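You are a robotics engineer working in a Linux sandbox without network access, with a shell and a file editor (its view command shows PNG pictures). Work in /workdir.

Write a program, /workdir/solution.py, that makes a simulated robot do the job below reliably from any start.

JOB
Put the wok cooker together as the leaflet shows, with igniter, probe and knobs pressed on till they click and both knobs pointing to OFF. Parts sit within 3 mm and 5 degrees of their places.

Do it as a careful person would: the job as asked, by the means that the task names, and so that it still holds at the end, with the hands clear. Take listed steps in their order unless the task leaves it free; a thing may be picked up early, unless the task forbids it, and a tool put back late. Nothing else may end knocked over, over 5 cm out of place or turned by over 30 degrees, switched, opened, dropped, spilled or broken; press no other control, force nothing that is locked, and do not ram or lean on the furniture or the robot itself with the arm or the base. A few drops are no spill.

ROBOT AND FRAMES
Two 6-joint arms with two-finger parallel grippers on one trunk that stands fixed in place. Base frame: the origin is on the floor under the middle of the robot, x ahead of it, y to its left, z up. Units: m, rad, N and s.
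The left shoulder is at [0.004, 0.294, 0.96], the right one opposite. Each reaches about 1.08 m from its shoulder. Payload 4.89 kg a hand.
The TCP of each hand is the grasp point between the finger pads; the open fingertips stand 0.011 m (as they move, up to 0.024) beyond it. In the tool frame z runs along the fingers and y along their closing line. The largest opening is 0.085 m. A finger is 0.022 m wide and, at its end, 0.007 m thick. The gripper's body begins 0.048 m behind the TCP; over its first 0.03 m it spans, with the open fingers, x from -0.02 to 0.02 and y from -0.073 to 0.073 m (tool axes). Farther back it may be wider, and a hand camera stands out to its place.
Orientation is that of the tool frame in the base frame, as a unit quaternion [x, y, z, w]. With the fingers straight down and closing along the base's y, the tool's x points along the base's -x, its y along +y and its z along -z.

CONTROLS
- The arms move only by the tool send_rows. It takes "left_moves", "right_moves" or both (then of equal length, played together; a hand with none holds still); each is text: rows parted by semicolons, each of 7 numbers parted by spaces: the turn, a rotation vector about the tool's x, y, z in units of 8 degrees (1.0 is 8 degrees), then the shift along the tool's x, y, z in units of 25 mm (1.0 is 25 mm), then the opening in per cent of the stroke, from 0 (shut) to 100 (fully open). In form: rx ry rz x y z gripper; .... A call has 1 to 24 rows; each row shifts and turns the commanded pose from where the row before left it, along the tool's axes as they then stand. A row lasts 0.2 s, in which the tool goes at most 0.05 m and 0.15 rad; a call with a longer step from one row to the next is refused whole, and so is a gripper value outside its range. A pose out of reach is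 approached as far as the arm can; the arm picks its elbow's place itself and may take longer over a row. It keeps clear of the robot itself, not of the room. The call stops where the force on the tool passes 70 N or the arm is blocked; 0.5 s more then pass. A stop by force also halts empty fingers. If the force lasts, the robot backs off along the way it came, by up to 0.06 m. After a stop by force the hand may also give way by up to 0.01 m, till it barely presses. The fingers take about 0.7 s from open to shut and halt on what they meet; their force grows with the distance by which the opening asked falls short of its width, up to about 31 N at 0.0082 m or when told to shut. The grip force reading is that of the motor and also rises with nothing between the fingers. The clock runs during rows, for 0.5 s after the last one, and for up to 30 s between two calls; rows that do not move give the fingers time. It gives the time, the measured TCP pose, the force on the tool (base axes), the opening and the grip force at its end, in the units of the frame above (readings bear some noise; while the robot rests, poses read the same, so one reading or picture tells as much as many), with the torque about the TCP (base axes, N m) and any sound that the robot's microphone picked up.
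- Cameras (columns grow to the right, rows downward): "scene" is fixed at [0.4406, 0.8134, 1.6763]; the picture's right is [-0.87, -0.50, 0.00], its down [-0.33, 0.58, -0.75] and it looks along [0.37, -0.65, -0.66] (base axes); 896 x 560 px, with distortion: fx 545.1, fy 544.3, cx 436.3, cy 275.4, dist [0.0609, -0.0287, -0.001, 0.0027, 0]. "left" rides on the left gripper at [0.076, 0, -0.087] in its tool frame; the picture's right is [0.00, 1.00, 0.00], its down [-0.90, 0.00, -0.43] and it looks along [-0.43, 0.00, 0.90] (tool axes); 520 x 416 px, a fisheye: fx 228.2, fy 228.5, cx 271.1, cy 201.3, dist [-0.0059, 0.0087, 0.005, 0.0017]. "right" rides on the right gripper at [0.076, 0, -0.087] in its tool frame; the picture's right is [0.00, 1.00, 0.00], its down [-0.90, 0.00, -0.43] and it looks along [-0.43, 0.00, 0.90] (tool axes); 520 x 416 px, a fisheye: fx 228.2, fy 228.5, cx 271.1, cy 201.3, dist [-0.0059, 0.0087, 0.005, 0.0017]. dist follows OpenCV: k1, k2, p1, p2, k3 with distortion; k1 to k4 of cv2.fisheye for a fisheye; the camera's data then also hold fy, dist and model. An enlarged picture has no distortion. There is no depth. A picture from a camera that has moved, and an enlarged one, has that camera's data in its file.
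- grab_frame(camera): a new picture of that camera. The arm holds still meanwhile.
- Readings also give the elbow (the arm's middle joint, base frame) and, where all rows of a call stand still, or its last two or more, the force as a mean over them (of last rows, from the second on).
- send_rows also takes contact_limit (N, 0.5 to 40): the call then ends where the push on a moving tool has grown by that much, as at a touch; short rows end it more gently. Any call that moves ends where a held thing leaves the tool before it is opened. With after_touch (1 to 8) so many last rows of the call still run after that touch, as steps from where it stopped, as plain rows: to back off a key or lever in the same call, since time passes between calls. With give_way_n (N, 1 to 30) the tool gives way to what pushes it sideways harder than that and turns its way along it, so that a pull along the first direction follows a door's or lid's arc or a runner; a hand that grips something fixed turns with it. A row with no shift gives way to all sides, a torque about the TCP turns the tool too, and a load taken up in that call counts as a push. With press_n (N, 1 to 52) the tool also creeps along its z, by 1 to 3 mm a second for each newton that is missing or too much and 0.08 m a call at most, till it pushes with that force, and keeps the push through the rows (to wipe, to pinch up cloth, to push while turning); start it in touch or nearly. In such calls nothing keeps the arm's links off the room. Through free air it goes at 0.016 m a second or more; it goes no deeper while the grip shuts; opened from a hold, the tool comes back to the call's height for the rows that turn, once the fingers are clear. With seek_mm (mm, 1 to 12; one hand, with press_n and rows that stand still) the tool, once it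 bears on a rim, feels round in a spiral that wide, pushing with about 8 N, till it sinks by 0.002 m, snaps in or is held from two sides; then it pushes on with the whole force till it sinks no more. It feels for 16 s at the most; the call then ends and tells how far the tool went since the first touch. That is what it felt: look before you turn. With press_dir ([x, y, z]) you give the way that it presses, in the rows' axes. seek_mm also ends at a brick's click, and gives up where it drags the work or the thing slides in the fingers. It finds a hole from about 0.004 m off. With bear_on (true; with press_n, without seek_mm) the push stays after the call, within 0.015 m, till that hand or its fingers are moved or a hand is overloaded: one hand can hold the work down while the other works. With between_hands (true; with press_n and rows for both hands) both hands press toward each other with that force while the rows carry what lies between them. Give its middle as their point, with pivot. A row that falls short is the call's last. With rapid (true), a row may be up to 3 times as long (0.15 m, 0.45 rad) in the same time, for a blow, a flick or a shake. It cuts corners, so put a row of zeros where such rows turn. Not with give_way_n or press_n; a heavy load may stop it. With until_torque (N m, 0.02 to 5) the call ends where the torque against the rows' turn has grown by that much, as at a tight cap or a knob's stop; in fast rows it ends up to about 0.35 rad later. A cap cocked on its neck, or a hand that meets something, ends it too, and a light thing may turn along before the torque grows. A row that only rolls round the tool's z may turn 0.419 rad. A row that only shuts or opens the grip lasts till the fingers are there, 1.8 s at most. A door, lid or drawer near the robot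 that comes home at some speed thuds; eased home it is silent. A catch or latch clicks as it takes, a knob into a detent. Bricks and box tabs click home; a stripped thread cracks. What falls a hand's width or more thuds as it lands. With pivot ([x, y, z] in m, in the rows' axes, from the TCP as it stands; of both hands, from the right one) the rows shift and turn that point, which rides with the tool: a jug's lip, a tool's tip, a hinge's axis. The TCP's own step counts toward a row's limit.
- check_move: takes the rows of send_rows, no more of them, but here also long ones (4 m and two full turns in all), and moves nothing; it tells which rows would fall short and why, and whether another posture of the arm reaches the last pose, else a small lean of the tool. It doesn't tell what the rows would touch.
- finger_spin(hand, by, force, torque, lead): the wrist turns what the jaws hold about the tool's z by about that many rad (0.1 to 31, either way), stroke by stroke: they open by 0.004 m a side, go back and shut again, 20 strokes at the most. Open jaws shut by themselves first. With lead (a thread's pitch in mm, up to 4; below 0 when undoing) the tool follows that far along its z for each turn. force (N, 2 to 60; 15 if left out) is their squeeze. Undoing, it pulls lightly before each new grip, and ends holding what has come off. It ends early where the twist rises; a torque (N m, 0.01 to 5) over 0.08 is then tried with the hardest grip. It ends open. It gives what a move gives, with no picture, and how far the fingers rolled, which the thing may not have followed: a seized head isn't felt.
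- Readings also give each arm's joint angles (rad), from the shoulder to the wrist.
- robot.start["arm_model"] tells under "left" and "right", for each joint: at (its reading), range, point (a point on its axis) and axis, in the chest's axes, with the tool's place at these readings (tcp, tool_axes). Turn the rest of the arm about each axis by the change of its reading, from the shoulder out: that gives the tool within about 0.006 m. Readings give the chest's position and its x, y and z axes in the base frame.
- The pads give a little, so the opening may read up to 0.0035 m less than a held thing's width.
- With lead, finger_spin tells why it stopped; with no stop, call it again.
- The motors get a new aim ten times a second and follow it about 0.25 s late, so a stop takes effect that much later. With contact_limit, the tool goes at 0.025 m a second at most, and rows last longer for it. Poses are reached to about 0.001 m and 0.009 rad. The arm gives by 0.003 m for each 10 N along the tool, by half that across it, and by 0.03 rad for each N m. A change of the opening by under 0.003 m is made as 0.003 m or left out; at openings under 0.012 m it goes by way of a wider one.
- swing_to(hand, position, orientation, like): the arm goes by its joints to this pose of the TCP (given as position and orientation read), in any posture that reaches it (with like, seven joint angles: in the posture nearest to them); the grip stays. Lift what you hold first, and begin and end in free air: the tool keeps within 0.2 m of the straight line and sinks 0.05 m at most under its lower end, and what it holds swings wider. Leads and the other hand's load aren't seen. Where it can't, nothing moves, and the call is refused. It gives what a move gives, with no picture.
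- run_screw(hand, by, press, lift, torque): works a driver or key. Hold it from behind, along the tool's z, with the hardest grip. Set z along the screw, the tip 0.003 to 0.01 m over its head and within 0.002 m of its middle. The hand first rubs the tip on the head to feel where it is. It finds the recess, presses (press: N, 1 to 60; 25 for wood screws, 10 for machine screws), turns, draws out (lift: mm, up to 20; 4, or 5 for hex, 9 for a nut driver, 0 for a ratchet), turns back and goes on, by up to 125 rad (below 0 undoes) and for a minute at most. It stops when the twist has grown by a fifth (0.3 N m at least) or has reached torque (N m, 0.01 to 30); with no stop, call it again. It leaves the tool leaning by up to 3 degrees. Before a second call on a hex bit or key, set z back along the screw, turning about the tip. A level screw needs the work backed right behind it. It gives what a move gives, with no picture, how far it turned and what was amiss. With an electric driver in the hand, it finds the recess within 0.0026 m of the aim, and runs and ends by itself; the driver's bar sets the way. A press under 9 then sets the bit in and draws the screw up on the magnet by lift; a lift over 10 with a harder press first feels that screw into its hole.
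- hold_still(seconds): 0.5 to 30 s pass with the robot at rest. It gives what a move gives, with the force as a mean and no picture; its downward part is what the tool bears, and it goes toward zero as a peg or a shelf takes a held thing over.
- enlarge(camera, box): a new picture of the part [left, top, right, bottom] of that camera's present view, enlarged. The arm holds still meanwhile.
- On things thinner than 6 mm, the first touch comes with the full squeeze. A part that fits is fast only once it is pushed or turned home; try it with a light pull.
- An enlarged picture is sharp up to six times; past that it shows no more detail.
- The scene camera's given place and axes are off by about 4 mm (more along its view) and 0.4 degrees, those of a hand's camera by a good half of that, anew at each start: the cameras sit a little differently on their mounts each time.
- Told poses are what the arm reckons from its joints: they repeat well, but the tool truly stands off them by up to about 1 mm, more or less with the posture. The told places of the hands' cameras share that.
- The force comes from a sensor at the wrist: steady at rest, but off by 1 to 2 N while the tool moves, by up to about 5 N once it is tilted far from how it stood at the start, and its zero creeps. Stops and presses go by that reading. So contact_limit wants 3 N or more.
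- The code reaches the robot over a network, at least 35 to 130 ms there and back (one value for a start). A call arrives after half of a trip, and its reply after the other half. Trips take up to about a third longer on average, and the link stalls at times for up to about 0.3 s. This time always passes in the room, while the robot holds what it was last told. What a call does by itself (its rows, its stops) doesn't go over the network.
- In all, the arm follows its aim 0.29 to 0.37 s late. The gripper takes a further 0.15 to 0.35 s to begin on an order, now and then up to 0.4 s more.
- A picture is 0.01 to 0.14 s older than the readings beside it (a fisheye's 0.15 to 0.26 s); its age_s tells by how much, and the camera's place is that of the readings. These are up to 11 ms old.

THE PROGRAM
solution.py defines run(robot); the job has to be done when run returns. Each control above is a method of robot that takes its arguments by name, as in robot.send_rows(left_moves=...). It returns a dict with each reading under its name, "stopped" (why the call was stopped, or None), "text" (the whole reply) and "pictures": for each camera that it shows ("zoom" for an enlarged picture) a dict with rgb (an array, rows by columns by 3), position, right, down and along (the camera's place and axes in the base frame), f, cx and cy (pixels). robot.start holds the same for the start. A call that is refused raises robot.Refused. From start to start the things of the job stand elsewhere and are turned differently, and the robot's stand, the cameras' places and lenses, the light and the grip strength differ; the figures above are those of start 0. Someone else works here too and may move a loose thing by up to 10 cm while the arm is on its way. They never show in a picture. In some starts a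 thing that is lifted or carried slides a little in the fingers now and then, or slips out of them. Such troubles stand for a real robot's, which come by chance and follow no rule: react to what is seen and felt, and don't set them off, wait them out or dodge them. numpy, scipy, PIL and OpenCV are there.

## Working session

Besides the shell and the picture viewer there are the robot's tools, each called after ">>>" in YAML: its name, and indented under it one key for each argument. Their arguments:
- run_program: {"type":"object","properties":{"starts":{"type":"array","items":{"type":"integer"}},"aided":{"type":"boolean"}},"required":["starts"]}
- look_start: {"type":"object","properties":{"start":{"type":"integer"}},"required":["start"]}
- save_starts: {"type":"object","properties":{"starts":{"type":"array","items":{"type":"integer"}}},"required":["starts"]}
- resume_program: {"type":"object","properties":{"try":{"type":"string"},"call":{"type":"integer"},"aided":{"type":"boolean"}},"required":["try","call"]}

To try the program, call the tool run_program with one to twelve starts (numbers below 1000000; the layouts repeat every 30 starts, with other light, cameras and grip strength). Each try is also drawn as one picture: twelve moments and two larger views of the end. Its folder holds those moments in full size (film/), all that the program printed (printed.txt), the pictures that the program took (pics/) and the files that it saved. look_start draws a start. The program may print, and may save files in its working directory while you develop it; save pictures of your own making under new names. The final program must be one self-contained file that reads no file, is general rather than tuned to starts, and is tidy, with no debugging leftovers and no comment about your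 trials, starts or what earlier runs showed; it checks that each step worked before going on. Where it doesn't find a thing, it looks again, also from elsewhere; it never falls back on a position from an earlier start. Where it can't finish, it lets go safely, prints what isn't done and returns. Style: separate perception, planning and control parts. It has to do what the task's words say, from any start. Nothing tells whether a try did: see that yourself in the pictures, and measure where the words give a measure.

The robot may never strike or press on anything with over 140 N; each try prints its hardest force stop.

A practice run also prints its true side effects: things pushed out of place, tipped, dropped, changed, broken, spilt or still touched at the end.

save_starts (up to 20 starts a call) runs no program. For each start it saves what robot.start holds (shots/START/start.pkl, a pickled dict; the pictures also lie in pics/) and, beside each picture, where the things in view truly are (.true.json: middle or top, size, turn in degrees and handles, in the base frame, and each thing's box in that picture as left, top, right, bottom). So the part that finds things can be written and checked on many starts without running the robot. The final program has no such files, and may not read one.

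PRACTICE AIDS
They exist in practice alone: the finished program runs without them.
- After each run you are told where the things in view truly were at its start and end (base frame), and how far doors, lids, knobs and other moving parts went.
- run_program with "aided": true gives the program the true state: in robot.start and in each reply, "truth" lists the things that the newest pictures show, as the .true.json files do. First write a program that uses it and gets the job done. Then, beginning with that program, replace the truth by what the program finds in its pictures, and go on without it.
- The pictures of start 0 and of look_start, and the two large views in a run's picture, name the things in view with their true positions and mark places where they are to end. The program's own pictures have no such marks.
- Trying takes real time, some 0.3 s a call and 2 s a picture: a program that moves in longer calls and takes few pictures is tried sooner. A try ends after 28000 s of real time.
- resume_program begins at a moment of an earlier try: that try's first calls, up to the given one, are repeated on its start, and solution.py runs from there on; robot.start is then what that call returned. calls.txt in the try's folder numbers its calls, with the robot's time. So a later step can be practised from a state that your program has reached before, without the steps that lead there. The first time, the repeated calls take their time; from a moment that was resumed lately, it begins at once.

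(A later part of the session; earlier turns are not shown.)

```bash
cd /workdir; cat src/40_planning.py
```

```text
# ======================================================================================
# Planning: reach, clearance, paths, viewpoints and grips
# ======================================================================================

BACK_OFF, LIFT = 48 * MM, 32 * MM  # the straight strokes along the fingers and upwards at a grip
WIDE_GAP, NARROW_GAP = 7 * MM, 3 * MM  # between each open pad and the part
CAMERA_PLACE, CAMERA_TILT = np.array([76, 0, -87]) * MM, 25.4 * DEG


class Kinematics:
    """One arm with its elbow up. A posture is (heading, shoulder, elbow, hand pitch, hand swing, hand roll)."""

    UPPER_ARM, FOREARM, WRIST_SIDE, WRIST_LINK, HAND = 0.425, 0.392, 0.134, 0.1, 0.242
    LOW = np.array([-2.0, -1.0, 0.25, -1.5, -1.15, -2.9])
    HIGH = np.array([2.0, 1.6, 2.6, 1.15, 1.15, 2.9])

    def __init__(self, side, chest):
        self.sign = 1 if side == "left" else -1
        self.base = np.add(chest, [0.06, 0.42 * self.sign, 0])

    @staticmethod
    def axes(heading):
        c, s = np.cos(heading), np.sin(heading)
        return np.stack([c, s, 0 * c], -1), np.stack([-s, c, 0 * c], -1)

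    def postures(self, tools):
        x, z = tools[..., :3, 0], tools[..., :3, 2]
        wrist = tools[..., :3, 3] - self.HAND * z - self.base
        aside = np.arcsin(np.minimum(self.WRIST_SIDE / np.hypot(wrist[..., 0], wrist[..., 1]), 1))
        heading = np.arctan2(wrist[..., 1], wrist[..., 0]) + self.sign * aside
        ahead, left = self.axes(heading)
        swing = np.arcsin(np.clip(np.sum(z * left, -1), -1, 1))
        pitch = np.arctan2(-np.sum(z * ahead, -1), -z[..., 2])
        link = np.cos(pitch)[..., None] * ahead - np.sin(pitch)[..., None] * UP
        end = wrist - self.WRIST_LINK * link
        out, up = np.sum(end * ahead, -1), end[..., 2]
        bend = (out ** 2 + up ** 2 - self.UPPER_ARM ** 2 - self.FOREARM ** 2) / (2 * self.UPPER_ARM * self.FOREARM)
        elbow = np.arccos(np.clip(bend, -1, 1))
        shoulder = np.arctan2(out, up) - np.arctan2(self.FOREARM * np.sin(elbow),
                                                    self.UPPER_ARM + self.FOREARM * np.cos(elbow))
        roll = np.arctan2(np.sum(np.cross(x, link) * z, -1), -np.sum(link * x, -1))
        return np.stack([heading, shoulder, elbow, pitch, swing, roll], -1)

    def links(self, postures):
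        """The tool poses of postures, and points along the forearm and the wrist."""
        ahead, left = self.axes(postures[:, 0])
        _, shoulder, elbow, pitch, swing, roll = postures.T[..., None]
        joint = self.base + self.UPPER_ARM * (np.sin(shoulder) * ahead + np.cos(shoulder) * UP)
        end = joint + self.FOREARM * (np.sin(shoulder + elbow) * ahead + np.cos(shoulder + elbow) * UP)
        link = np.cos(pitch) * ahead - np.sin(pitch) * UP
        corner = end - self.sign * self.WRIST_SIDE * left
        wrist = corner + self.WRIST_LINK * link
        z = np.sin(swing) * left - np.cos(swing) * (np.sin(pitch) * ahead + np.cos(pitch) * UP)
        x = -np.cos(roll) * link - np.sin(roll) * np.cross(z, link)
        points = [0.5 * joint + 0.5 * end, 0.25 * joint + 0.75 * end, end, (end + corner) / 2, corner, wrist]
        return poses_from(np.stack([x, np.cross(z, x), z], -1), wrist + self.HAND * z), np.stack(points, 1)

    def allows(self, postures):
        return np.all((postures > self.LOW) & (postures < self.HIGH), axis=-1)

    def strain(self, tools):
        """The cost of holding the tool at each pose; infinite out of reach or where the camera meets the arm."""
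        postures = self.postures(tools)
        _, _, elbow, _, swing, roll = postures.T
        cost = 2 * np.maximum(0.7 - elbow, 0) ** 2 + 0.3 * swing ** 2 + 0.04 * roll ** 2
        cost[~self.allows(postures)] = np.inf
        near = np.flatnonzero(np.isfinite(cost))
        camera = apply(tools[near], CAMERA_PLACE[None] - 0.01 * UP)
        cost[near[np.linalg.norm(self.links(postures[near])[1][:, :3] - camera, axis=2).min(1) < 0.115]] = np.inf
        return cost


def backed_off(tools, distance=BACK_OFF):
    return shifted(tools, -distance * tools[..., :3, 2])


def rolling_poses():
    """Tool poses with the shut fingertips' lowest edge at the origin and along x."""
    return np.array([pose(turn(EX * pitch * DEG)) @ shifted(grip.tool, np.sign(pitch) * 6.5 * MM * EY)
                     for grip in grip_at(np.zeros(3), -UP, EY, 0, 0) for pitch in (0, 15, -15, 30, -30)])


@lru_cache(None)
def pushing_poses(opening):
    """Tool poses, closing across y, with the lower fingertip about at the origin."""
    poses = []
    for lean, pitch in itertools.product(np.array([0, 20, -20, 34, -34, 41, -41, 48, -48, 56, -56]) * DEG, (0, 20 * DEG, -20 * DEG)):
        R = turn(EX * pitch) @ turn(EY * lean)
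        middle = R @ EX * -np.sign(lean) * (opening / 2 + 3.25 * MM * (opening > 0))
        poses += [shifted(grip.tool, np.array([x, 0, z]) * MM) for grip in grip_at(middle, R @ -UP, R @ EX, opening, 0)
                  for x in (0, 2, -2) for z in (0, 2, 4) if lean or not opening]
    return np.array(poses)


@dataclass
class Rating:
    """For each arm and grip: the cost at one place, the part's pose that achieves it, and the pads' gap."""
    cost: np.ndarray
    pose: np.ndarray
    gap: np.ndarray


@dataclass
class Move:
    """One carry of a part, to its seat or to a place where it can be gripped anew."""
    cost: float
    part: Part
    side: str
    grip: Grip
    source: np.ndarray
    gap: float
    target: np.ndarray
    seat: object


@dataclass
class Nudge:
    """A fingertip pushes a lying plug lengthwise, or bears down on it and rolls it."""
    cost: float
    part: Part
    side: str
    tool: np.ndarray    # where the stroke begins
    opening: float
    rolls: bool
    stroke: np.ndarray  # of the hand
    shift: np.ndarray   # of the plug


class Planner:
    REGRIP = 2.0  # the cost of putting a part down on the way
    NUDGE = 0.4   # the cost of shifting a plug before it is gripped
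    TIGHT = 1.5   # the cost of a grip from which on that is worth a thought
    ARM_RADIUS = 0.06
    LITTER = 0.06  # how high things may stand on the counter unknown to the scene

    def __init__(self, scene, kinematics):
        self.scene, self.kinematics = scene, kinematics
        self.setbacks = []  # (kind, side, tool pose) of grips that did not work

    def gaps(self, tools, spheres, things, far):
        """The room round each sphere at each tool pose, up to far; behind the work stand things not modelled."""
        points = apply(tools, spheres[:, :3]).reshape(-1, 3)
        radii = np.tile(spheres[:, 3], len(tools))
        reach = radii + np.tile(np.broadcast_to(far, len(spheres)), len(tools))
        rear = self.scene.rear(points[:, 1]) + np.minimum(0.7 * (points[:, 2] - self.scene.counter), 0.2)
        distance = np.minimum(self.scene.distance(points, things, reach), 0.8 * (rear - points[:, 0]))
        return (distance - radii).reshape(len(tools), len(spheres))

    def arm_gaps(self, side, tools, things):
        arm = self.kinematics[side]
        points = arm.links(arm.postures(tools))[1]
        distance = self.scene.distance(points.reshape(-1, 3), things, self.ARM_RADIUS + 0.05)
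        return distance.reshape(points.shape[:2]).min(1) - self.ARM_RADIUS

    def crowding(self, tools, opening, things):
        """The cost of the hand's nearness to things; infinite where it would touch one."""
        spheres = hand_spheres(round(opening, 4))
        share = (self.gaps(tools, spheres, things, spheres[:, 4]) / spheres[:, 4]).min(1)
        return np.where(share > 0.05, 3.5 * np.maximum(1 - share, 0) ** 2, np.inf)

    def path(self, side, start, goal, opening, load=None):
        """Closely spaced tool poses from start to goal, arched as far as it takes to clear everything.

        load is (part, its pose in the tool frame).
        """
        arm, spheres = self.kinematics[side], hand_spheres(round(opening, 4))[::2, :4]
        things = self.scene.things(*(load or ())[:1])
        if load:
            skin = apply(load[1], load[0].kind.shape.skin(12 * MM))
            spheres = np.vstack([spheres, np.column_stack([skin, np.zeros(len(skin))])])
        first, last = arm.postures(start), arm.postures(goal)
        best = None
        for rise in (0, 0.03, 0.06, 0.1, 0.15, 0.22, 0.3):
            raised = [posture - rise * np.eye(6)[1] for posture in (first, last)]
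            postures = np.vstack([np.linspace(first, raised[0], 8), np.linspace(*raised, 60), np.linspace(raised[1], last, 8)])
            tools = arm.links(postures)[0]
            lowest = (apply(tools, spheres[:, :3])[..., 2] - spheres[:, 3]).min(1)
            room = np.minimum.reduce([self.gaps(tools, spheres, things, 0.03).min(1), self.arm_gaps(side, tools, things),
                                      np.maximum(lowest - self.scene.counter - self.LITTER, 0.008)])
            way = np.gradient(np.cumsum(np.append(0, pose_steps(tools))))
            cost = rise + 60 * np.sum(way * np.maximum(1 - room / 0.03, 0) ** 3)
            if best is None or cost < best[0]:
                best = cost, tools
            if room.min() > 0.03:
                break
        return best[1]

    def viewpoint(self, side, now, point, azimuth, elevation, distance, above_axis=16 * DEG):
        """A tool pose whose camera sees the point, clear of the fingers, from about the given direction."""
        wish = turn(UP * azimuth * DEG) @ turn(EY * elevation * DEG) @ EX
        sights = unit(wish + lattice(np.arange(-0.15, 1.3, 0.15), np.arange(-0.45, 0.5, 0.15), [0]).reshape(-1, 3))
        sight_in_tool = turn(EY * (above_axis - CAMERA_TILT)) @ UP
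        level = np.array([turn_onto(DOWN @ sight_in_tool, sight) @ DOWN for sight in sights])
        rolls = np.arange(-165, 166, 15) * DEG
        rotations = np.concatenate([turn(sights * roll) @ level for roll in rolls])
        sights = np.tile(sights, (len(rolls), 1))
        tools = poses_from(rotations, point - distance * sights - rotations @ CAMERA_PLACE)
        arm = self.kinematics[side]
        cost = (arm.strain(tools) + 3 * angle_between(sights, wish)
                + 0.25 * np.abs(arm.postures(tools) - arm.postures(now)).max(1))
        order = np.argsort(cost)[:200]
        tools = tools[order[np.isfinite(cost[order])]]
        things = self.scene.things()
        free = (self.gaps(tools, hand_spheres(STROKE)[::2], things, 0.03).min(1, initial=1) > 0.025)
        free &= self.arm_gaps(side, tools, things) > 0.025
        return tools[np.argmax(free)] if free.any() else None

    def sighting(self, side, goal, width, load, aside):
        """A tool pose above goal, and some way aside of it if there is room, so that the load leaves its place in view."""
        (part, held), things = load, self.scene.things(load[0])
        tools = np.array([shifted(goal, height * UP + shift * unit(goal[:3, 1] * [1, 1, 0]))
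                          for height in (LIFT, LIFT + 0.02) for shift in (aside, -aside, 0)])
        skin = apply(held, part.kind.shape.skin(6 * MM))
        spheres = np.vstack([hand_spheres(round(width, 4))[:, :4], np.column_stack([skin, np.zeros(len(skin))])])
        cost = self.kinematics[side].strain(tools) - 100 * np.minimum(self.gaps(tools, spheres, things, 0.012).min(1), 0.012)
        return tools[np.argmin(cost + [0, 0, 0.6, 0.2, 0.2, 0.8])]

    @staticmethod
    def holds(kind, T):
        """Every way to grip a part from above: the grip's number, the part's equivalent pose, the tool's pose."""
        spins = np.eye(4)[None]
        if kind.round:
            topmost = np.arctan2(T[2, 1], T[2, 0]) if abs(T[2, 2]) < 0.99 else 0
            spins = poses_from(turn(np.outer(topmost + np.arange(0, 360, 10) * DEG, UP)), np.zeros((36, 3)))
        index, poses = np.tile(np.arange(len(kind.grips)), len(spins)), np.repeat(T @ spins, len(kind.grips), 0)
        tools = poses @ np.array([grip.tool for grip in kind.grips])[index]
        downward = tools[:, 2, 2] < -0.2
        return index[downward], poses[downward], tools[downward]

    def effort(self, side, tools):
        """The cost of gripping at each pose, with the strokes before and after, as far as reach goes."""
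        arm = self.kinematics[side]
        cost = arm.strain(tools) + 0.4 * np.arccos(np.clip(-tools[:, 2, 2], -1, 1)) ** 2
        for stroke in (backed_off(tools), shifted(tools, LIFT * UP)):
            near = np.flatnonzero(np.isfinite(cost))
            cost[near[~arm.allows(arm.postures(stroke[near]))]] = np.inf
        return cost

    def distrust(self, kind, side, tools):
        """The cost of poses that are like those at which the hand has failed before."""
        return sum(1.5 * ((np.linalg.norm(tools[:, :3, 3] - tool[:3, 3], axis=1) < 0.03)
                          & (np.sum(tools[:, :3, :3] * tool[:3, :3], axis=(1, 2)) > 2.7))
                   for k, s, tool in self.setbacks if k is kind and s == side)

    def rate(self, kind, T, things, gaps):
        """Rate all grips on a part at pose T among the things."""
        index, poses, tools = self.holds(kind, T)
        widths = np.array([grip.width for grip in kind.grips])[index]
        effort = np.array([self.effort(side, tools) for side in self.kinematics])
        for row, side in zip(effort, self.kinematics):
            near = np.flatnonzero(np.isfinite(row))
            row[near[self.arm_gaps(side, tools[near], things) < 0.015]] = np.inf
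            row += self.distrust(kind, side, tools)
        crowding = np.full((len(gaps), len(tools)), np.inf)
        for width in np.unique(widths):
            live = np.flatnonzero((widths == width) & np.isfinite(effort).any(0))
            shut = self.stroke_crowding(tools[live], [lift * UP for lift in (0, 0.014, LIFT)], width, things)
            live, shut = live[np.isfinite(shut)], shut[np.isfinite(shut)]
            backs = [-back * tools[live, :3, 2] for back in (0, 0.012, 0.03, BACK_OFF)]
            for row, gap in zip(crowding, gaps):
                opened = self.stroke_crowding(tools[live], backs, width + 2 * gap, things + [(kind.shape, T)])
                row[live] = np.maximum(shut, opened) + 0.3 * (gap < max(gaps))
        cost = effort + crowding.min(0)
        per_grip = np.where(index == np.arange(len(kind.grips))[:, None], cost[:, None], np.inf)
        best = per_grip.argmin(2)
        return Rating(per_grip.min(2), poses[best], np.array(gaps)[crowding.argmin(0)][best])

    def rate_seat(self, part, seat):
        place = shifted(self.scene.cooker @ seat.place, seat.drop * MM * UP)
        rating = self.rate(part.kind, place, self.scene.things(part), [NARROW_GAP])
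        rating.pose = shifted(rating.pose, -seat.drop * MM * UP)
        if self.scene.obstructed(part, place):
            rating.cost += np.inf
        if seat.clicks:  # a hand that leans far presses badly
            rating.cost += [3 * ramp(angle_between(grip.tool[:3, 2], -UP), 46 * DEG, 66 * DEG) for grip in part.kind.grips]
        return rating

    def stroke_crowding(self, tools, offsets, opening, things):
        worst = np.zeros(len(tools))
        for offset in offsets:
            live = np.flatnonzero(np.isfinite(worst))
            worst[live] = np.maximum(worst[live], self.crowding(shifted(tools, offset)[live], opening, things))
        return worst

    def waystations(self, part):
        """Free resting poses for a part on the boards and the cooker's top, with the least cost of each grip there."""
        kind, things = part.kind, self.scene.things(part)
        headings = turn(np.outer(np.arange(12), UP) * 30 * DEG)
        attitudes = [np.eye(3)] if kind.round else list(headings)
        for R in (turn(np.array(side) * DEG) for side in kind.sides):
            if kind.shape is PLUG or part.pose[2, 2] < 0.5 and (kind.round or R[2] @ part.pose[2, :3] > -0.85):
                attitudes += list(headings @ R)
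        spots = np.vstack([apply(T, lattice(*(spaced(a + 0.02, b - 0.02, 0.03) for a, b in shape.solids[0].box.T[:2]),
                                            [0]).reshape(-1, 3)) for shape, T in self.scene.fixtures()])
        stations, bounds = [], []
        for R in attitudes:
            skin = kind.shape.skin(6 * MM) @ R.T
            foot = (skin.min(0) + skin.max(0)) / 2 * [1, 1, 0] + skin[:, 2].min() * UP
            outline = cv2.convexHull(np.float32(skin[:, :2] - foot[:2]))[:, 0]
            outline = np.vstack([outline * (1 + 0.012 / np.linalg.norm(outline, axis=1, keepdims=True)), outline / 2, [(0, 0)]])
            points = (spots[:, None] + np.insert(outline, 2, 0, axis=1)).reshape(-1, 3)
            borne = self.scene.distance(points - 3 * MM * UP, self.scene.fixtures()).reshape(len(spots), -1).max(1) < -2 * MM
            free = self.scene.distance(points + 8 * MM * UP, things).reshape(len(spots), -1).min(1) > 7 * MM
            places = poses_from(R, spots[borne & free] - foot)
            index, _, tools = self.holds(kind, pose(R, -foot))
            above = np.array([(apply(tool, hand_spheres(round(kind.grips[i].width + 2 * NARROW_GAP, 4))[:, :3])[:, 2]
                               - hand_spheres(STROKE)[:, 3]).min() > 0 for i, tool in zip(index, tools)])
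            index, tools = index[above], tools[above]
            for place in places:
                bound = np.full((len(self.kinematics), len(kind.grips)), np.inf)
                for row, side in zip(bound, self.kinematics):
                    np.minimum.at(row, index, self.effort(side, shifted(tools, place[:3, 3] + foot)))
                stations.append(place)
                bounds.append(bound)
        return stations, np.array(bounds)

    def best_move(self, parts, seats):
        """The cheapest next carry that leads one of the parts to one of the seats; None if there is none."""
        picks = {part: self.rate(part.kind, part.pose, self.scene.things(part), [WIDE_GAP, NARROW_GAP]) for part in parts}
        places = {part: {seat: self.rate_seat(part, seat) for seat in seats if seat.kind is part.kind} for part in parts}
        moves = [self.move(part, picks[part], place, 0, seat) for part in parts for seat, place in places[part].items()
                 if part.kind.shows_heading(part.pose)]
        for part in sorted(parts, key=lambda part: picks[part].cost.min()):
            finish = np.min([place.cost for place in places[part].values()], axis=0)
            limit = min([move.cost for move in moves], default=np.inf)
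            if picks[part].cost.min() + finish.min() + self.REGRIP + 0.5 < limit:
                moves += self.detours(part, picks[part], finish, limit)
        return min((move for move in moves if np.isfinite(move.cost)), key=lambda move: move.cost, default=None)

    def move(self, part, pick, place, rest, seat):
        cost = pick.cost + place.cost + rest + [grip.cost for grip in part.kind.grips]
        best = np.unravel_index(np.argmin(cost), cost.shape)
        return Move(cost[best], part, list(self.kinematics)[best[0]], part.kind.grips[best[1]], pick.pose[best],
                    pick.gap[best], place.pose[best], seat)

    def detours(self, part, pick, finish, limit):
        """The first carry of the best route by one or two waystations, which are rated in full only as needed."""
        stations, costs = self.waystations(part)
        grips, ratings = np.array([grip.cost for grip in part.kind.grips]), {}
        for _ in range(40 if stations else 0):
            by_one = (costs + grips + finish).min((1, 2)) + self.REGRIP
            onward = costs + by_one[:, None, None]
            by_two = (costs + grips + onward.min(0)).reshape(len(stations), -1)
            rest = np.minimum(by_one, by_two.min(1) + self.REGRIP)
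            total = (pick.cost + grips + costs).min((1, 2)) + rest
            route = [np.argmin(total)]
            if not total[route[0]] < limit:
                break
            if rest[route[0]] < by_one[route[0]]:
                route.append(onward.reshape(len(stations), -1)[:, by_two[route[0]].argmin()].argmin())
            unrated = [k for k in route if k not in ratings]
            if not unrated:
                return [self.move(part, pick, ratings[route[0]], rest[route[0]], None)]
            for k in unrated:
                ratings[k] = self.rate(part.kind, stations[k], self.scene.things(part), [WIDE_GAP])
                costs[k] = ratings[k].cost
            if len(ratings) % 12 < len(unrated):
                costs[[k not in ratings for k in range(len(stations))]] += 0.25
        return []

    def can_shift(self, part, T, shift):
        """Whether a plug at pose T has a free way over level ground that is known to be there."""
        skin = apply(T, PLUG.skin(3 * MM))
        floor, things = skin[:, 2].min(), self.scene.things(part)
        flank = skin[skin[:, 2] > floor + 4 * MM]
        rooms = [self.scene.distance(flank + share * shift, things).min() for share in np.linspace(0, 1, 12)]
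        end = apply(T, PLUG.middle) + shift
        borne = self.scene.distance(np.array([[*end[:2], floor - 5 * MM]]), things)[0] < -2 * MM
        return borne and min(rooms) > min(rooms[0], 0) - 0.7 * MM and (shift[0] > 0 or end[0] > self.scene.front - 10 * MM)

    def nudge(self, part, T, shift):
        """The best way to shift a plug that lies at pose T; its cost is infinite if there is none."""
        axis = unit(T[:3, 2] * [1, 1, 0])
        rolls = abs(shift @ axis) < 1 * MM
        axis = axis if rolls else unit(shift)
        if rolls:
            point, stroke = apply(T, 10 * MM * UP) + 7 * MM * UP - shift / 2, 2 * shift
        else:
            point, stroke = apply(T, PLUG.middle) - 29 * MM * axis, shift + 5 * MM * axis
        frame = pose(np.column_stack([np.cross(axis, UP), axis, UP]), point)
        things = self.scene.things(part) + [(COOKER, shifted(self.scene.cooker, 4 * MM * UP))]
        nudges = []
        for opening in (0,) if rolls else (0, STROKE):
            tools = frame @ (rolling_poses() if rolls else pushing_poses(opening))
            offsets = [share * stroke - back * tools[:, :3, 2] for share in (0, 0.3, 0.6, 1) for back in (0, 0.02, BACK_OFF)]
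            cost = self.stroke_crowding(tools, offsets, opening, things) / 3
            for side in self.kinematics:
                total = cost + np.maximum(self.effort(side, tools), self.effort(side, shifted(tools, stroke))) / 3
                total += self.distrust(part.kind, side, tools) / 3
                total[self.arm_gaps(side, tools, things) < 0.015] = np.inf
                nudges.append(Nudge(total.min(), part, side, tools[total.argmin()], opening, rolls, stroke, shift))
        return min(nudges, key=lambda nudge: nudge.cost)

    def pick_cost(self, part, T):
        return self.rate(part.kind, T, self.scene.things(part), [WIDE_GAP, NARROW_GAP]).cost.min()

    def best_nudge(self, parts):
        """If all the parts are plugs that are hard to get at: the first of the nudges that ease that most."""
        plugs = [part for part in parts if part.kind.shape is PLUG and abs(part.pose[2, 2]) < 0.3]
        best, limit = None, min(self.pick_cost(part, part.pose) for part in parts) if plugs else 0
        for part in plugs if limit > self.TIGHT else []:
            T = self.scene.grounded(part)
            along, aside = unit(T[:3, 2] * [1, 1, 0]), unit(np.cross(T[:3, 2], UP))
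            pushes = [push * MM * (along + skew * aside) for push in sorted(range(-90, 91, 15), key=abs)
                      for skew in (0, 0.07, -0.07)][2:]
            for push, roll in itertools.product(pushes, (0, 8, -8, 14, -14)):
                shifts = [shift for shift in (push, roll * MM * aside) if shift.any()]
                places = [T, shifted(T, push)][:len(shifts)]
                if not shifts or not all(self.can_shift(part, *leg) for leg in zip(places, shifts)):
                    continue
                cost = sum(self.NUDGE + 6 * np.linalg.norm(shift) for shift in shifts)
                if cost < limit:
                    cost += self.pick_cost(part, shifted(part.pose, sum(shifts)))
                if cost < limit:
                    nudges = [self.nudge(part, *leg) for leg in zip(places, shifts)]
                    cost += sum(nudge.cost for nudge in nudges)
                    if cost < limit:
                        best, limit = nudges[0], cost
        return best
```

```bash
cd /workdir; cat src/60_job.py
```

```text
# ======================================================================================
# The job: looking for things, handling them, and going through the leaflet
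# ======================================================================================

class Lookout:
    """Keeps the scene up to date by looking at it."""

    SURVEY_SIGHTS = ((0, 90), (-70, 58), (0, 52), (70, 58))  # azimuth and elevation in degrees
    CLOSE_SIGHTS = ((-55, 62), (0, 88), (55, 62))
    CHECK_SIGHTS = ((-50, 56), (50, 56))
    BOARD_LOADS = ([DRIP_BOWL, LARGE_CROWN, SMALL_CROWN, PROBE, IGNITER],
                   [FLAME_RING, FLAME_CAP] + 4 * [FINGER] + 2 * [GAS_KNOB])

    def __init__(self, rig, scene):
        self.rig, self.scene = rig, scene
        self.traces = []  # places where parts went missing
        self.decoys = []  # (kind, place) of look-alikes met in the present search
        self.unfound = 0  # how many parts the last hunt left missing
        self.hunts_in_vain = 0

    def side_middle(self, sign):
        return self.scene.middle + [-0.08, 0.33 * sign, -0.045]

    def settle_cooker(self, first_view):
        scene = self.scene
        views = [first_view] + self.rig.views_of(scene.middle, 0.19, 0.3, [(-10, 65)])
        fit = fit_pose(COOKER, scene.cooker, views, np.array([6, 3, 2, 1]) * MM, (0.02, (0.002, 0.002, 0.1)), density=200)
        dev_fit("cooker", COOKER, fit, views)  #DEV
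        scene.cooker = fit.pose

    def follow_cooker(self):
        """See whether the cooker still stands where it did."""
        scene = self.scene
        views = self.rig.views_of(scene.middle, 0.25, 0.33, [(0, 72)])
        fit = refit_cooker(scene, views)
        dev_fit("follow", COOKER, fit, views, scene.cooker)  #DEV
        if fit.support > 0.7 * COOKER_SUPPORT and pose_steps(np.array([fit.pose, scene.cooker]), 0.15)[0] > 2 * MM:
            scene.move_cooker(fit.pose)

    def survey(self, sign):
        """Look over the counter on one side of the cooker for the board there and the parts that belong to it."""
        scene = self.scene
        corners = scene.middle + np.array([(-0.28, 0.1 * sign, 0), (0.2, 0.62 * sign, 0)])
        low, high = corners.min(0), corners.max(0)
        views = self.rig.views_of(self.side_middle(sign), 0.24, 0.4, [(sign * a, e) for a, e in self.SURVEY_SIGHTS])
        board = find_board(scene, views, low, high) if len(views) > 1 else None
        if board:
            scene.boards[board[0]] = board[1].pose
            missing = scene.missing()
            wanted = [kind for kind in dict.fromkeys(self.BOARD_LOADS[BOARDS.index(board[0])])
                      for _ in range(missing.count(kind))]
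            search = Search(scene, views, low, high, (scene.counter, scene.counter + BOARD_HEIGHT), decoys=self.decoys)
            dev_found("left" if sign > 0 else "right", search.find(wanted, SUSPECT_MERIT), views, scene)  #DEV
            self.confirm(search, wanted, scene.loose(), SURE_MERIT)

    def confirm(self, search, wanted, found, sure=np.inf):
        """Look closely at finds whose merit is not sure, and search the same views again for those that prove false."""
        for _ in range(3):
            doubtful = [part for part in found if part.merit < sure and not part.inspected]
            for part in doubtful:
                if part in self.scene.parts and not self.inspect(part, doubted=True):
                    self.decoys.append((part.kind, part.middle))
            wanted = [kind for kind in self.scene.missing() if kind in wanted]
            if not doubtful or not wanted:
                break
            found = search.find(wanted, SUSPECT_MERIT)

    def inspect(self, part, doubted=False):
        """Find a part anew from close by; gives whether one of its kind is there. If not, it is dropped from the scene."""
        scene, middle, radius = self.scene, part.middle, part.kind.shape.radius + 0.035
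        views = self.rig.views_of(middle, radius, 0.2, self.CLOSE_SIGHTS)
        if len(views) < 2:
            part.inspected = True
            return True
        scene.parts.remove(part)
        low, high = middle - radius, middle + radius
        found = Search(scene, views, low, high, scene.levels(low, high), [part]).find([part.kind], CLOSE_MERIT)
        if not found:  # its colour may blend with the ground, yet its outline still show
            fit = fit_seated(scene, part, part.pose, views)
            found = [Part(part.kind, fit.pose)] if fit.contour > 0.55 and not scene.occupied(part.kind, fit.pose) else []
            scene.parts += found
        for new in found:
            new.inspected = True
            if new.kind.shape is PLUG and new.pose[2, 2] < 0.8:
                new.pose = tip_settled(scene, new, views)
            new.pose = top_settled(new.kind, new.pose, views)
        dev_found("inspect", found, views, scene)  #DEV
        if not found and not doubted:
            self.traces.append(middle)
        return bool(found)

    def lose(self, part, place):
        self.scene.parts.remove(part)
        self.traces.append(place)

    def comb(self, centre, radius, sights):
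        """Search a region for all missing parts; known ones that are not where they were are missing too."""
        scene = self.scene
        views = self.rig.views_of(centre, radius, 0.16 + radius, sights)
        if len(views) < 2:
            return
        for part in scene.loose():
            if np.abs(part.middle - centre)[:2].max() < 0.8 * radius and refit_resting(scene, part, views).contour < 0.2:
                scene.parts.remove(part)
        low, high, wanted = centre - 1.1 * radius, centre + 1.1 * radius, scene.missing()
        search = Search(scene, views, low, high, scene.levels(low, high), decoys=self.decoys)
        found = search.find(wanted, SUSPECT_MERIT)
        dev_found("comb", found, views, scene)  #DEV
        self.confirm(search, wanted, found)

    def hunt(self):
        """Look for missing parts: on boards not yet seen, where they went missing, then all over counter and cooker."""
        scene, self.decoys = self.scene, []
        for sign in (-1, 1):
            if not any(sign * (T[1, 3] - scene.middle[1]) > 0 for T in scene.boards.values()):
                self.survey(sign)
        regions = [(place * [1, 1, 0] + min(place[2], scene.cooker[2, 3]) * UP, 0.14) for place in self.traces[::-1][:2]]
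        wide = [(self.side_middle(sign), 0.26) for sign in (1, -1)] + [(scene.middle + [-0.06, 0, 0], 0.23)]
        near = [(self.side_middle(sign) + [x, y, 0], 0.14) for sign in (1, -1) for x in (-0.1, 0.1) for y in (-0.12, 0.12)]
        lead = regions[0][0] if regions else self.side_middle(1 if set(scene.missing()) & set(self.BOARD_LOADS[0]) else -1)
        for group in (wide, near):
            regions += sorted(group, key=lambda region: np.linalg.norm(region[0] - lead))
        swing = (0, 25, -25)[self.hunts_in_vain % 3]
        for centre, radius in regions:
            if scene.missing():
                self.comb(centre, radius, [(swing - 45, 60), (0, 88), (swing + 45, 60)] + [(swing, 48)] * (radius > 0.2))
        self.traces, self.unfound = [], len(scene.missing())
        self.hunts_in_vain += bool(scene.missing())

    def check(self, parts):
        """Gives those of some seated parts that do not sit right, at a first look and at a closer one."""
        return [part for part in self.astray(parts, self.CHECK_SIGHTS) if self.astray([part], self.CLOSE_SIGHTS)]

    def astray(self, parts, sights):
        """Those of some seated parts that views from several sides show off their places."""
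        scene = self.scene
        centre = np.mean([part.middle for part in parts], axis=0)
        radius = max(np.linalg.norm(part.middle - centre) + part.kind.shape.radius for part in parts) + 0.025
        views = self.rig.views_of(centre, radius, 0.15 + 0.7 * radius, sights)
        if not views:
            return []
        dev_fit("cooker check", COOKER, Fit(scene.cooker), views, scene.cooker)  #DEV
        views, wrong = [registered(scene, view, centre, parts) for view in views], []
        for part in parts:
            target = nearest_equivalent(part.kind, scene.cooker @ part.seat.place, part.pose)
            fit = fit_seated(scene, part, target, views)
            dev_fit("check " + part.kind.name, part.kind.shape, fit, views, target)  #DEV
            distance, angle = mismatch(part.kind, top_settled(part.kind, fit.pose, views), target)
            marked = not part.kind.spots or spot_match(part.kind.spots, fit.pose[None], views, 1.5 * MM)[0] > 0.3
            if fit.contour < 0.25 or distance > (4 if part.seat.clicks else 2.6) * MM or angle > 4.3 * DEG or not marked:
                wrong.append(part)
        return wrong


class Handler:
    """Carries one part at a time."""

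    def __init__(self, rig, scene, lookout):
        self.rig, self.scene, self.lookout, self.planner = rig, scene, lookout, rig.planner

    def carry(self, move):
        """Make a planned move; after any trouble the hand is empty and the scene is brought up to date."""
        arm = self.rig.arms[move.side]
        try:
            self.pick_up(arm, move)
            self.put_down(arm, move, move.target, move.seat)
        except Trouble:
            self.planner.setbacks.append((move.part.kind, arm.side, move.source @ move.grip.tool))
            if self.rig.load:
                self.give_back(arm, move)
            raise

    def close_in(self, arm, part, tool, opening):
        """Bring the hand before a part and sight it; gives the tool pose, put right for where the part is seen."""
        roomy = np.isfinite(self.planner.crowding(backed_off(tool)[None], STROKE, self.scene.things())[0])
        arm.opening = STROKE if roomy else opening
        self.rig.travel(arm, backed_off(tool))
        view = arm.look(part.middle, part.kind.shape.radius + 0.015)
        fit = refit_resting(self.scene, part, [view])
        dev_fit("pick " + part.kind.name, part.kind.shape, fit, [view], part.pose)  #DEV
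        distance, angle = mismatch(part.kind, fit.pose, part.pose)
        if fit.contour < 0.3 or distance > 5 * MM or angle > 12 * DEG:
            self.lookout.inspect(part)
            raise Trouble(f"the {part.kind.name} is not as it was seen")
        expected, part.pose = part.pose, nearest_equivalent(part.kind, fit.pose, part.pose)
        return part.pose @ inverse(expected) @ tool

    def nudge(self, nudge):
        arm, part, before = self.rig.arms[nudge.side], nudge.part, nudge.part.middle
        tool = self.close_in(arm, part, nudge.tool, nudge.opening)
        arm.set_opening(nudge.opening)
        arm.glide(backed_off(tool, 0.02))
        if arm.feel(backed_off(tool, -4 * MM * nudge.rolls), 12 * MM, 5) == nudge.rolls:
            dev_note(f"touch off {((arm.tool - tool)[:3, 3] * 1000).round(1)}")  #DEV
            start = shifted(arm.aim, -2.2 * MM * nudge.rolls * UP)
            arm.send(arm.line(start, 1 * MM) + arm.line(shifted(start, nudge.stroke), 2.5 * MM, start), True,
                     contact_limit=22 if nudge.rolls else 12)
            part.pose = shifted(part.pose, nudge.shift)
        arm.send(arm.line(shifted(backed_off(arm.aim, 8 * MM), -2 * MM * unit(nudge.stroke) * (not nudge.rolls)), 1.5 * MM))
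        arm.glide(backed_off(arm.aim))
        dev_note(f"expected {part.middle.round(3)}")  #DEV
        self.lookout.inspect(part)
        if any(other.kind is part.kind and np.linalg.norm(other.middle - before) < 4 * MM for other in self.scene.parts):
            self.planner.setbacks.append((part.kind, arm.side, tool))
            raise Trouble(f"the {part.kind.name} did not shift")

    def pick_up(self, arm, move):
        part, grip = move.part, move.grip
        part.pose = move.source
        tool = self.close_in(arm, part, part.pose @ grip.tool, grip.width + 2 * move.gap)
        arm.opening = grip.width + 2 * move.gap
        arm.glide(backed_off(tool, 0.035))
        if arm.feel(tool, 6 * MM) and np.linalg.norm(arm.tool[:3, 3] - tool[:3, 3]) > 3 * MM:
            self.withdraw(arm, part, f"the fingers met something at the {part.kind.name}")
        arm.set_opening(0)
        dev_note(f"grip {grip.width * 1000:.1f} reads {arm.width * 1000:.1f}")  #DEV
        if not self.holds(arm, grip):
            arm.set_opening(max(arm.width, grip.width) + 2 * move.gap)
            self.withdraw(arm, part, f"the grip on the {part.kind.name} failed")
        self.rig.load = part, centred_between_pads(inverse(arm.tool) @ part.pose, grip)
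        arm.glide(shifted(arm.aim, LIFT * UP))

    @staticmethod
    def holds(arm, grip):
        return arm.width > 1 * MM and abs(arm.width - grip.width) < 4 * MM

    def withdraw(self, arm, part, why):
        arm.glide(backed_off(arm.aim))
        self.lookout.inspect(part)
        raise Trouble(why)

    def line_up(self, arm, move, target, seat):
        """Sight the held part and its place, and bring it above that; gives the part's pose at the place."""
        part, held = self.rig.load
        kind = part.kind
        aside = 0.028 if seat and kind.shape.radius < 0.055 else 0
        self.rig.travel(arm, self.planner.sighting(arm.side, target @ inverse(held), arm.width, self.rig.load, aside))
        if not self.holds(arm, move.grip):
            raise Trouble(f"the {kind.name} has left the hand")
        middles = apply(np.array([arm.tool @ held, target]), kind.shape.middle[None])[:, 0]
        view = arm.look(middles.mean(0), max(kind.shape.radius + 0.03, 0.065))
        fit = fit_held(kind, held, view)
        dev_fit("held " + kind.name, kind.shape, fit, [view], arm.tool @ held)  #DEV
        part.pose = nearest_equivalent(kind, fit.pose, arm.tool @ held)
        held = inverse(arm.tool) @ part.pose
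        self.rig.load = part, held
        if seat:
            assembly = fit_assembly(self.scene, [view], target[:3, 3])
            dev_fit("assembly", COOKER, assembly, [view], self.scene.cooker)  #DEV
            target = nearest_equivalent(kind, assembly.pose @ seat.place, target)
        above = shifted(target @ inverse(held), ((seat.entry if seat else 0) + 12) * MM * UP)
        level = shifted(above, (arm.aim[2, 3] - above[2, 3]) * UP)
        arm.follow(np.array([arm.aim] + arm.line(level, 0.005) + arm.line(above, 0.005, level)))
        return target

    def insert(self, arm, target, seat):
        """Lower the held part into its seat, and press it if it has to click; gives whether it found the way in."""
        goal, entry = target @ inverse(self.rig.load[1]), seat.entry * MM

        def left():
            dev_note(f"off {((arm.tool - goal)[:3, 3] * 1000).round(1)}")  #DEV
            return arm.tool[2, 3] - goal[2, 3] - seat.drop * MM

        arm.clicked, unloaded = False, arm.force
        enough = entry / 2 + 1 * MM if seat.clicks else 2.5 * MM
        arm.feel(shifted(goal, -5 * MM * UP), entry + 8 * MM, 9)
        if left() > enough and seat.clicks:
            arm.press(8, goal[2, 3] + enough, unloaded)
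        if left() > enough:
            arm.seek()
        if left() > max(entry / 2 + seat.clicks * 1.5 * MM, 2.5 * MM):
            return False
        if seat.clicks:
            arm.press(34, min(goal[2, 3] - 2.5 * MM, arm.tool[2, 3] - 3.5 * MM), unloaded)
            if not arm.clicked:
                self.planner.setbacks.append((seat.kind, arm.side, goal))
                self.let_go(arm, shifted(target, 2 * MM * UP), None)
                raise Trouble(f"the {seat.kind.name} did not click")
        return True

    def put_down(self, arm, move, target, seat):
        part = move.part
        for _ in range(2):
            target = self.line_up(arm, move, target, seat)
            if not seat:
                arm.feel(shifted(target @ inverse(self.rig.load[1]), -6 * MM * UP), 12 * MM)
            if not seat or self.insert(arm, target, seat):
                break
            if not self.holds(arm, move.grip):
                raise Trouble(f"the {part.kind.name} has left the hand")
            arm.glide(shifted(arm.aim, (seat.entry + 12) * MM * UP))
        else:
            self.planner.setbacks.append((part.kind, arm.side, target @ move.grip.tool))
            raise Trouble(f"the {part.kind.name} did not go into its place")
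        self.let_go(arm, target, seat)
        if seat and seat.clicks and not arm.clicked:
            part.seat = None

    def let_go(self, arm, T, seat):
        """Open the hand on the held part, which then stands at pose T, and draw back."""
        part = self.rig.load[0]
        arm.set_opening(arm.width + 2 * NARROW_GAP + 1 * MM)
        part.pose, part.seat, part.merit, part.inspected, self.rig.load = T, seat, 0, False, None
        arm.glide(backed_off(arm.aim))

    def give_back(self, arm, move):
        """Put the held part back where it came from, or else down where it is; if it has fallen, note where."""
        try:
            if self.holds(arm, move.grip):
                self.put_down(arm, move, move.source, None)
        except Trouble:
            if self.rig.load and self.holds(arm, move.grip):
                arm.feel(shifted(arm.aim, (self.scene.counter - arm.aim[2, 3]) * UP), 0)
                self.let_go(arm, arm.tool @ self.rig.load[1], None)
        if self.rig.load:
            self.rig.load = None
            self.lookout.lose(move.part, arm.tool[:3, 3])
            arm.glide(shifted(arm.aim, LIFT * UP))


class Job:
    OVERVIEWS = ((0.62, 0.2, -10), (0.62, -0.1, -10), (0.55, 0.35, 10))  # x, y and heading (degrees) of the left hand
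    MOST_HUNTS = 4

    def __init__(self, robot):
        self.arms = {side: Arm(robot, side) for side in ("left", "right")}
        self.kinematics = {side: Kinematics(side, robot.start["chest position"]) for side in self.arms}
        self.scene = self.rig = self.lookout = self.handler = None

    def get_bearings(self):
        """Look for the cooker from one place after another, and set up the scene round it."""
        arm = self.arms["left"]
        for x, y, heading in self.OVERVIEWS:
            arm.glide(pose(turn(UP * heading * DEG) @ turn(-EY * 15 * DEG) @ DOWN, [x, y, 1.27]))
            arm.calibrate()
            view = arm.look(apply(arm.tool, np.array([-0.03, 0, 0.3])), 0.3)
            fit = find_cooker(view, (0.94, 0.96, 0.98))
            if fit and fit.support > COOKER_SUPPORT:
                break
        else:
            raise Trouble("the cooker was not found")
        self.scene = Scene(fit.pose)
        self.rig = Rig(self.arms, Planner(self.scene, self.kinematics))
        self.lookout = Lookout(self.rig, self.scene)
        self.handler = Handler(self.rig, self.scene, self.lookout)
        self.rig.park(self.arms["right"])
        self.rig.active = arm
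        self.lookout.settle_cooker(view)

    def open_seats(self, step):
        return [seat for seat in step if not any(part.seat is seat for part in self.scene.parts)]

    def at_hand(self, seats):
        return [part for part in self.scene.loose() if any(part.kind is seat.kind for seat in seats)]

    def advance(self, seats):
        """Make one carry towards filling the seats. A part in an awkward place comes first; of seats alike, the farthest."""
        for part in self.at_hand(seats):
            unsure = part.kind.shape is PLUG or part.pose[2, 2] < 0.99 or part.merit < SURE_MERIT
            if unsure and not part.inspected and not self.lookout.inspect(part):
                return
        seats = sorted(seats, key=lambda seat: -(self.scene.cooker @ seat.place)[0, 3])
        planner, parts = self.rig.planner, self.at_hand(seats)
        urgent = [part for part in parts if self.scene.at_brink(part) or part in self.scene.lying_on_cooker()]
        for choice in filter(None, (urgent, parts)):
            nudge = planner.best_nudge(choice)
            if nudge:
                dev_note(f"== nudge {nudge.part.kind.name} {nudge.side} {nudge.part.middle.round(3)} {(nudge.shift * 1000).round()} cost {nudge.cost:.1f}")  #DEV
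                return self.handler.nudge(nudge)
            move = seats[0].kind is FINGER and planner.best_move(choice, seats[:1]) or planner.best_move(choice, seats)
            if move:
                dev_move(move)  #DEV
                return self.handler.carry(move)
        for part in parts:
            self.lookout.inspect(part)
        raise Trouble("no way was found to bring a part to its place")

    def approve(self, step):
        """Check the seated parts of a step; any that does not sit right counts as loose again."""
        wrong = self.lookout.check([part for part in self.scene.parts if part.seat in step])
        for part in wrong:
            print(f"The {part.kind.name} does not sit right.")
            part.seat = None
            self.lookout.inspect(part)
        return not wrong

    def complete(self, step):
        """Work at a step of the leaflet till it is seen to be done; gives whether it was."""
        lookout, cooker_in_doubt = self.lookout, step is not LEAFLET[0] and self.open_seats(step)
        for _ in range(5 * len(step) + 8):
            seats = self.open_seats(step)
            try:
                if cooker_in_doubt:
                    lookout.follow_cooker()
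                    cooker_in_doubt = False
                if len(self.scene.missing()) > lookout.unfound or seats and not self.at_hand(seats):
                    if lookout.hunts_in_vain == self.MOST_HUNTS:
                        print(f"Not found: {', '.join(kind.name for kind in self.scene.missing())}.")
                        return False
                    lookout.hunt()
                elif seats:
                    self.advance(seats)
                elif self.approve(step):
                    return True
            except Trouble as trouble:
                print(f"Trouble: {trouble}.")
                cooker_in_doubt = True
        return False

    def run(self):
        done = False
        try:
            self.get_bearings()
            done = all(self.complete(step) for step in LEAFLET + LEAFLET[-3:-1])  # the hand may have upset the last two
            if self.rig.active:
                self.rig.park(self.rig.active)
        except Trouble as trouble:
            print(f"Trouble: {trouble}.")
        undone = [seat.kind.name for step in LEAFLET for seat in (self.open_seats(step) if self.scene else step)]
        print("The cooker is assembled." if done else f"Not done: {', '.join(undone) or 'the last check'}.")


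def run(robot):
    dev_run(robot, Job)  #DEV
    return  #DEV
    Job(robot).run()
```

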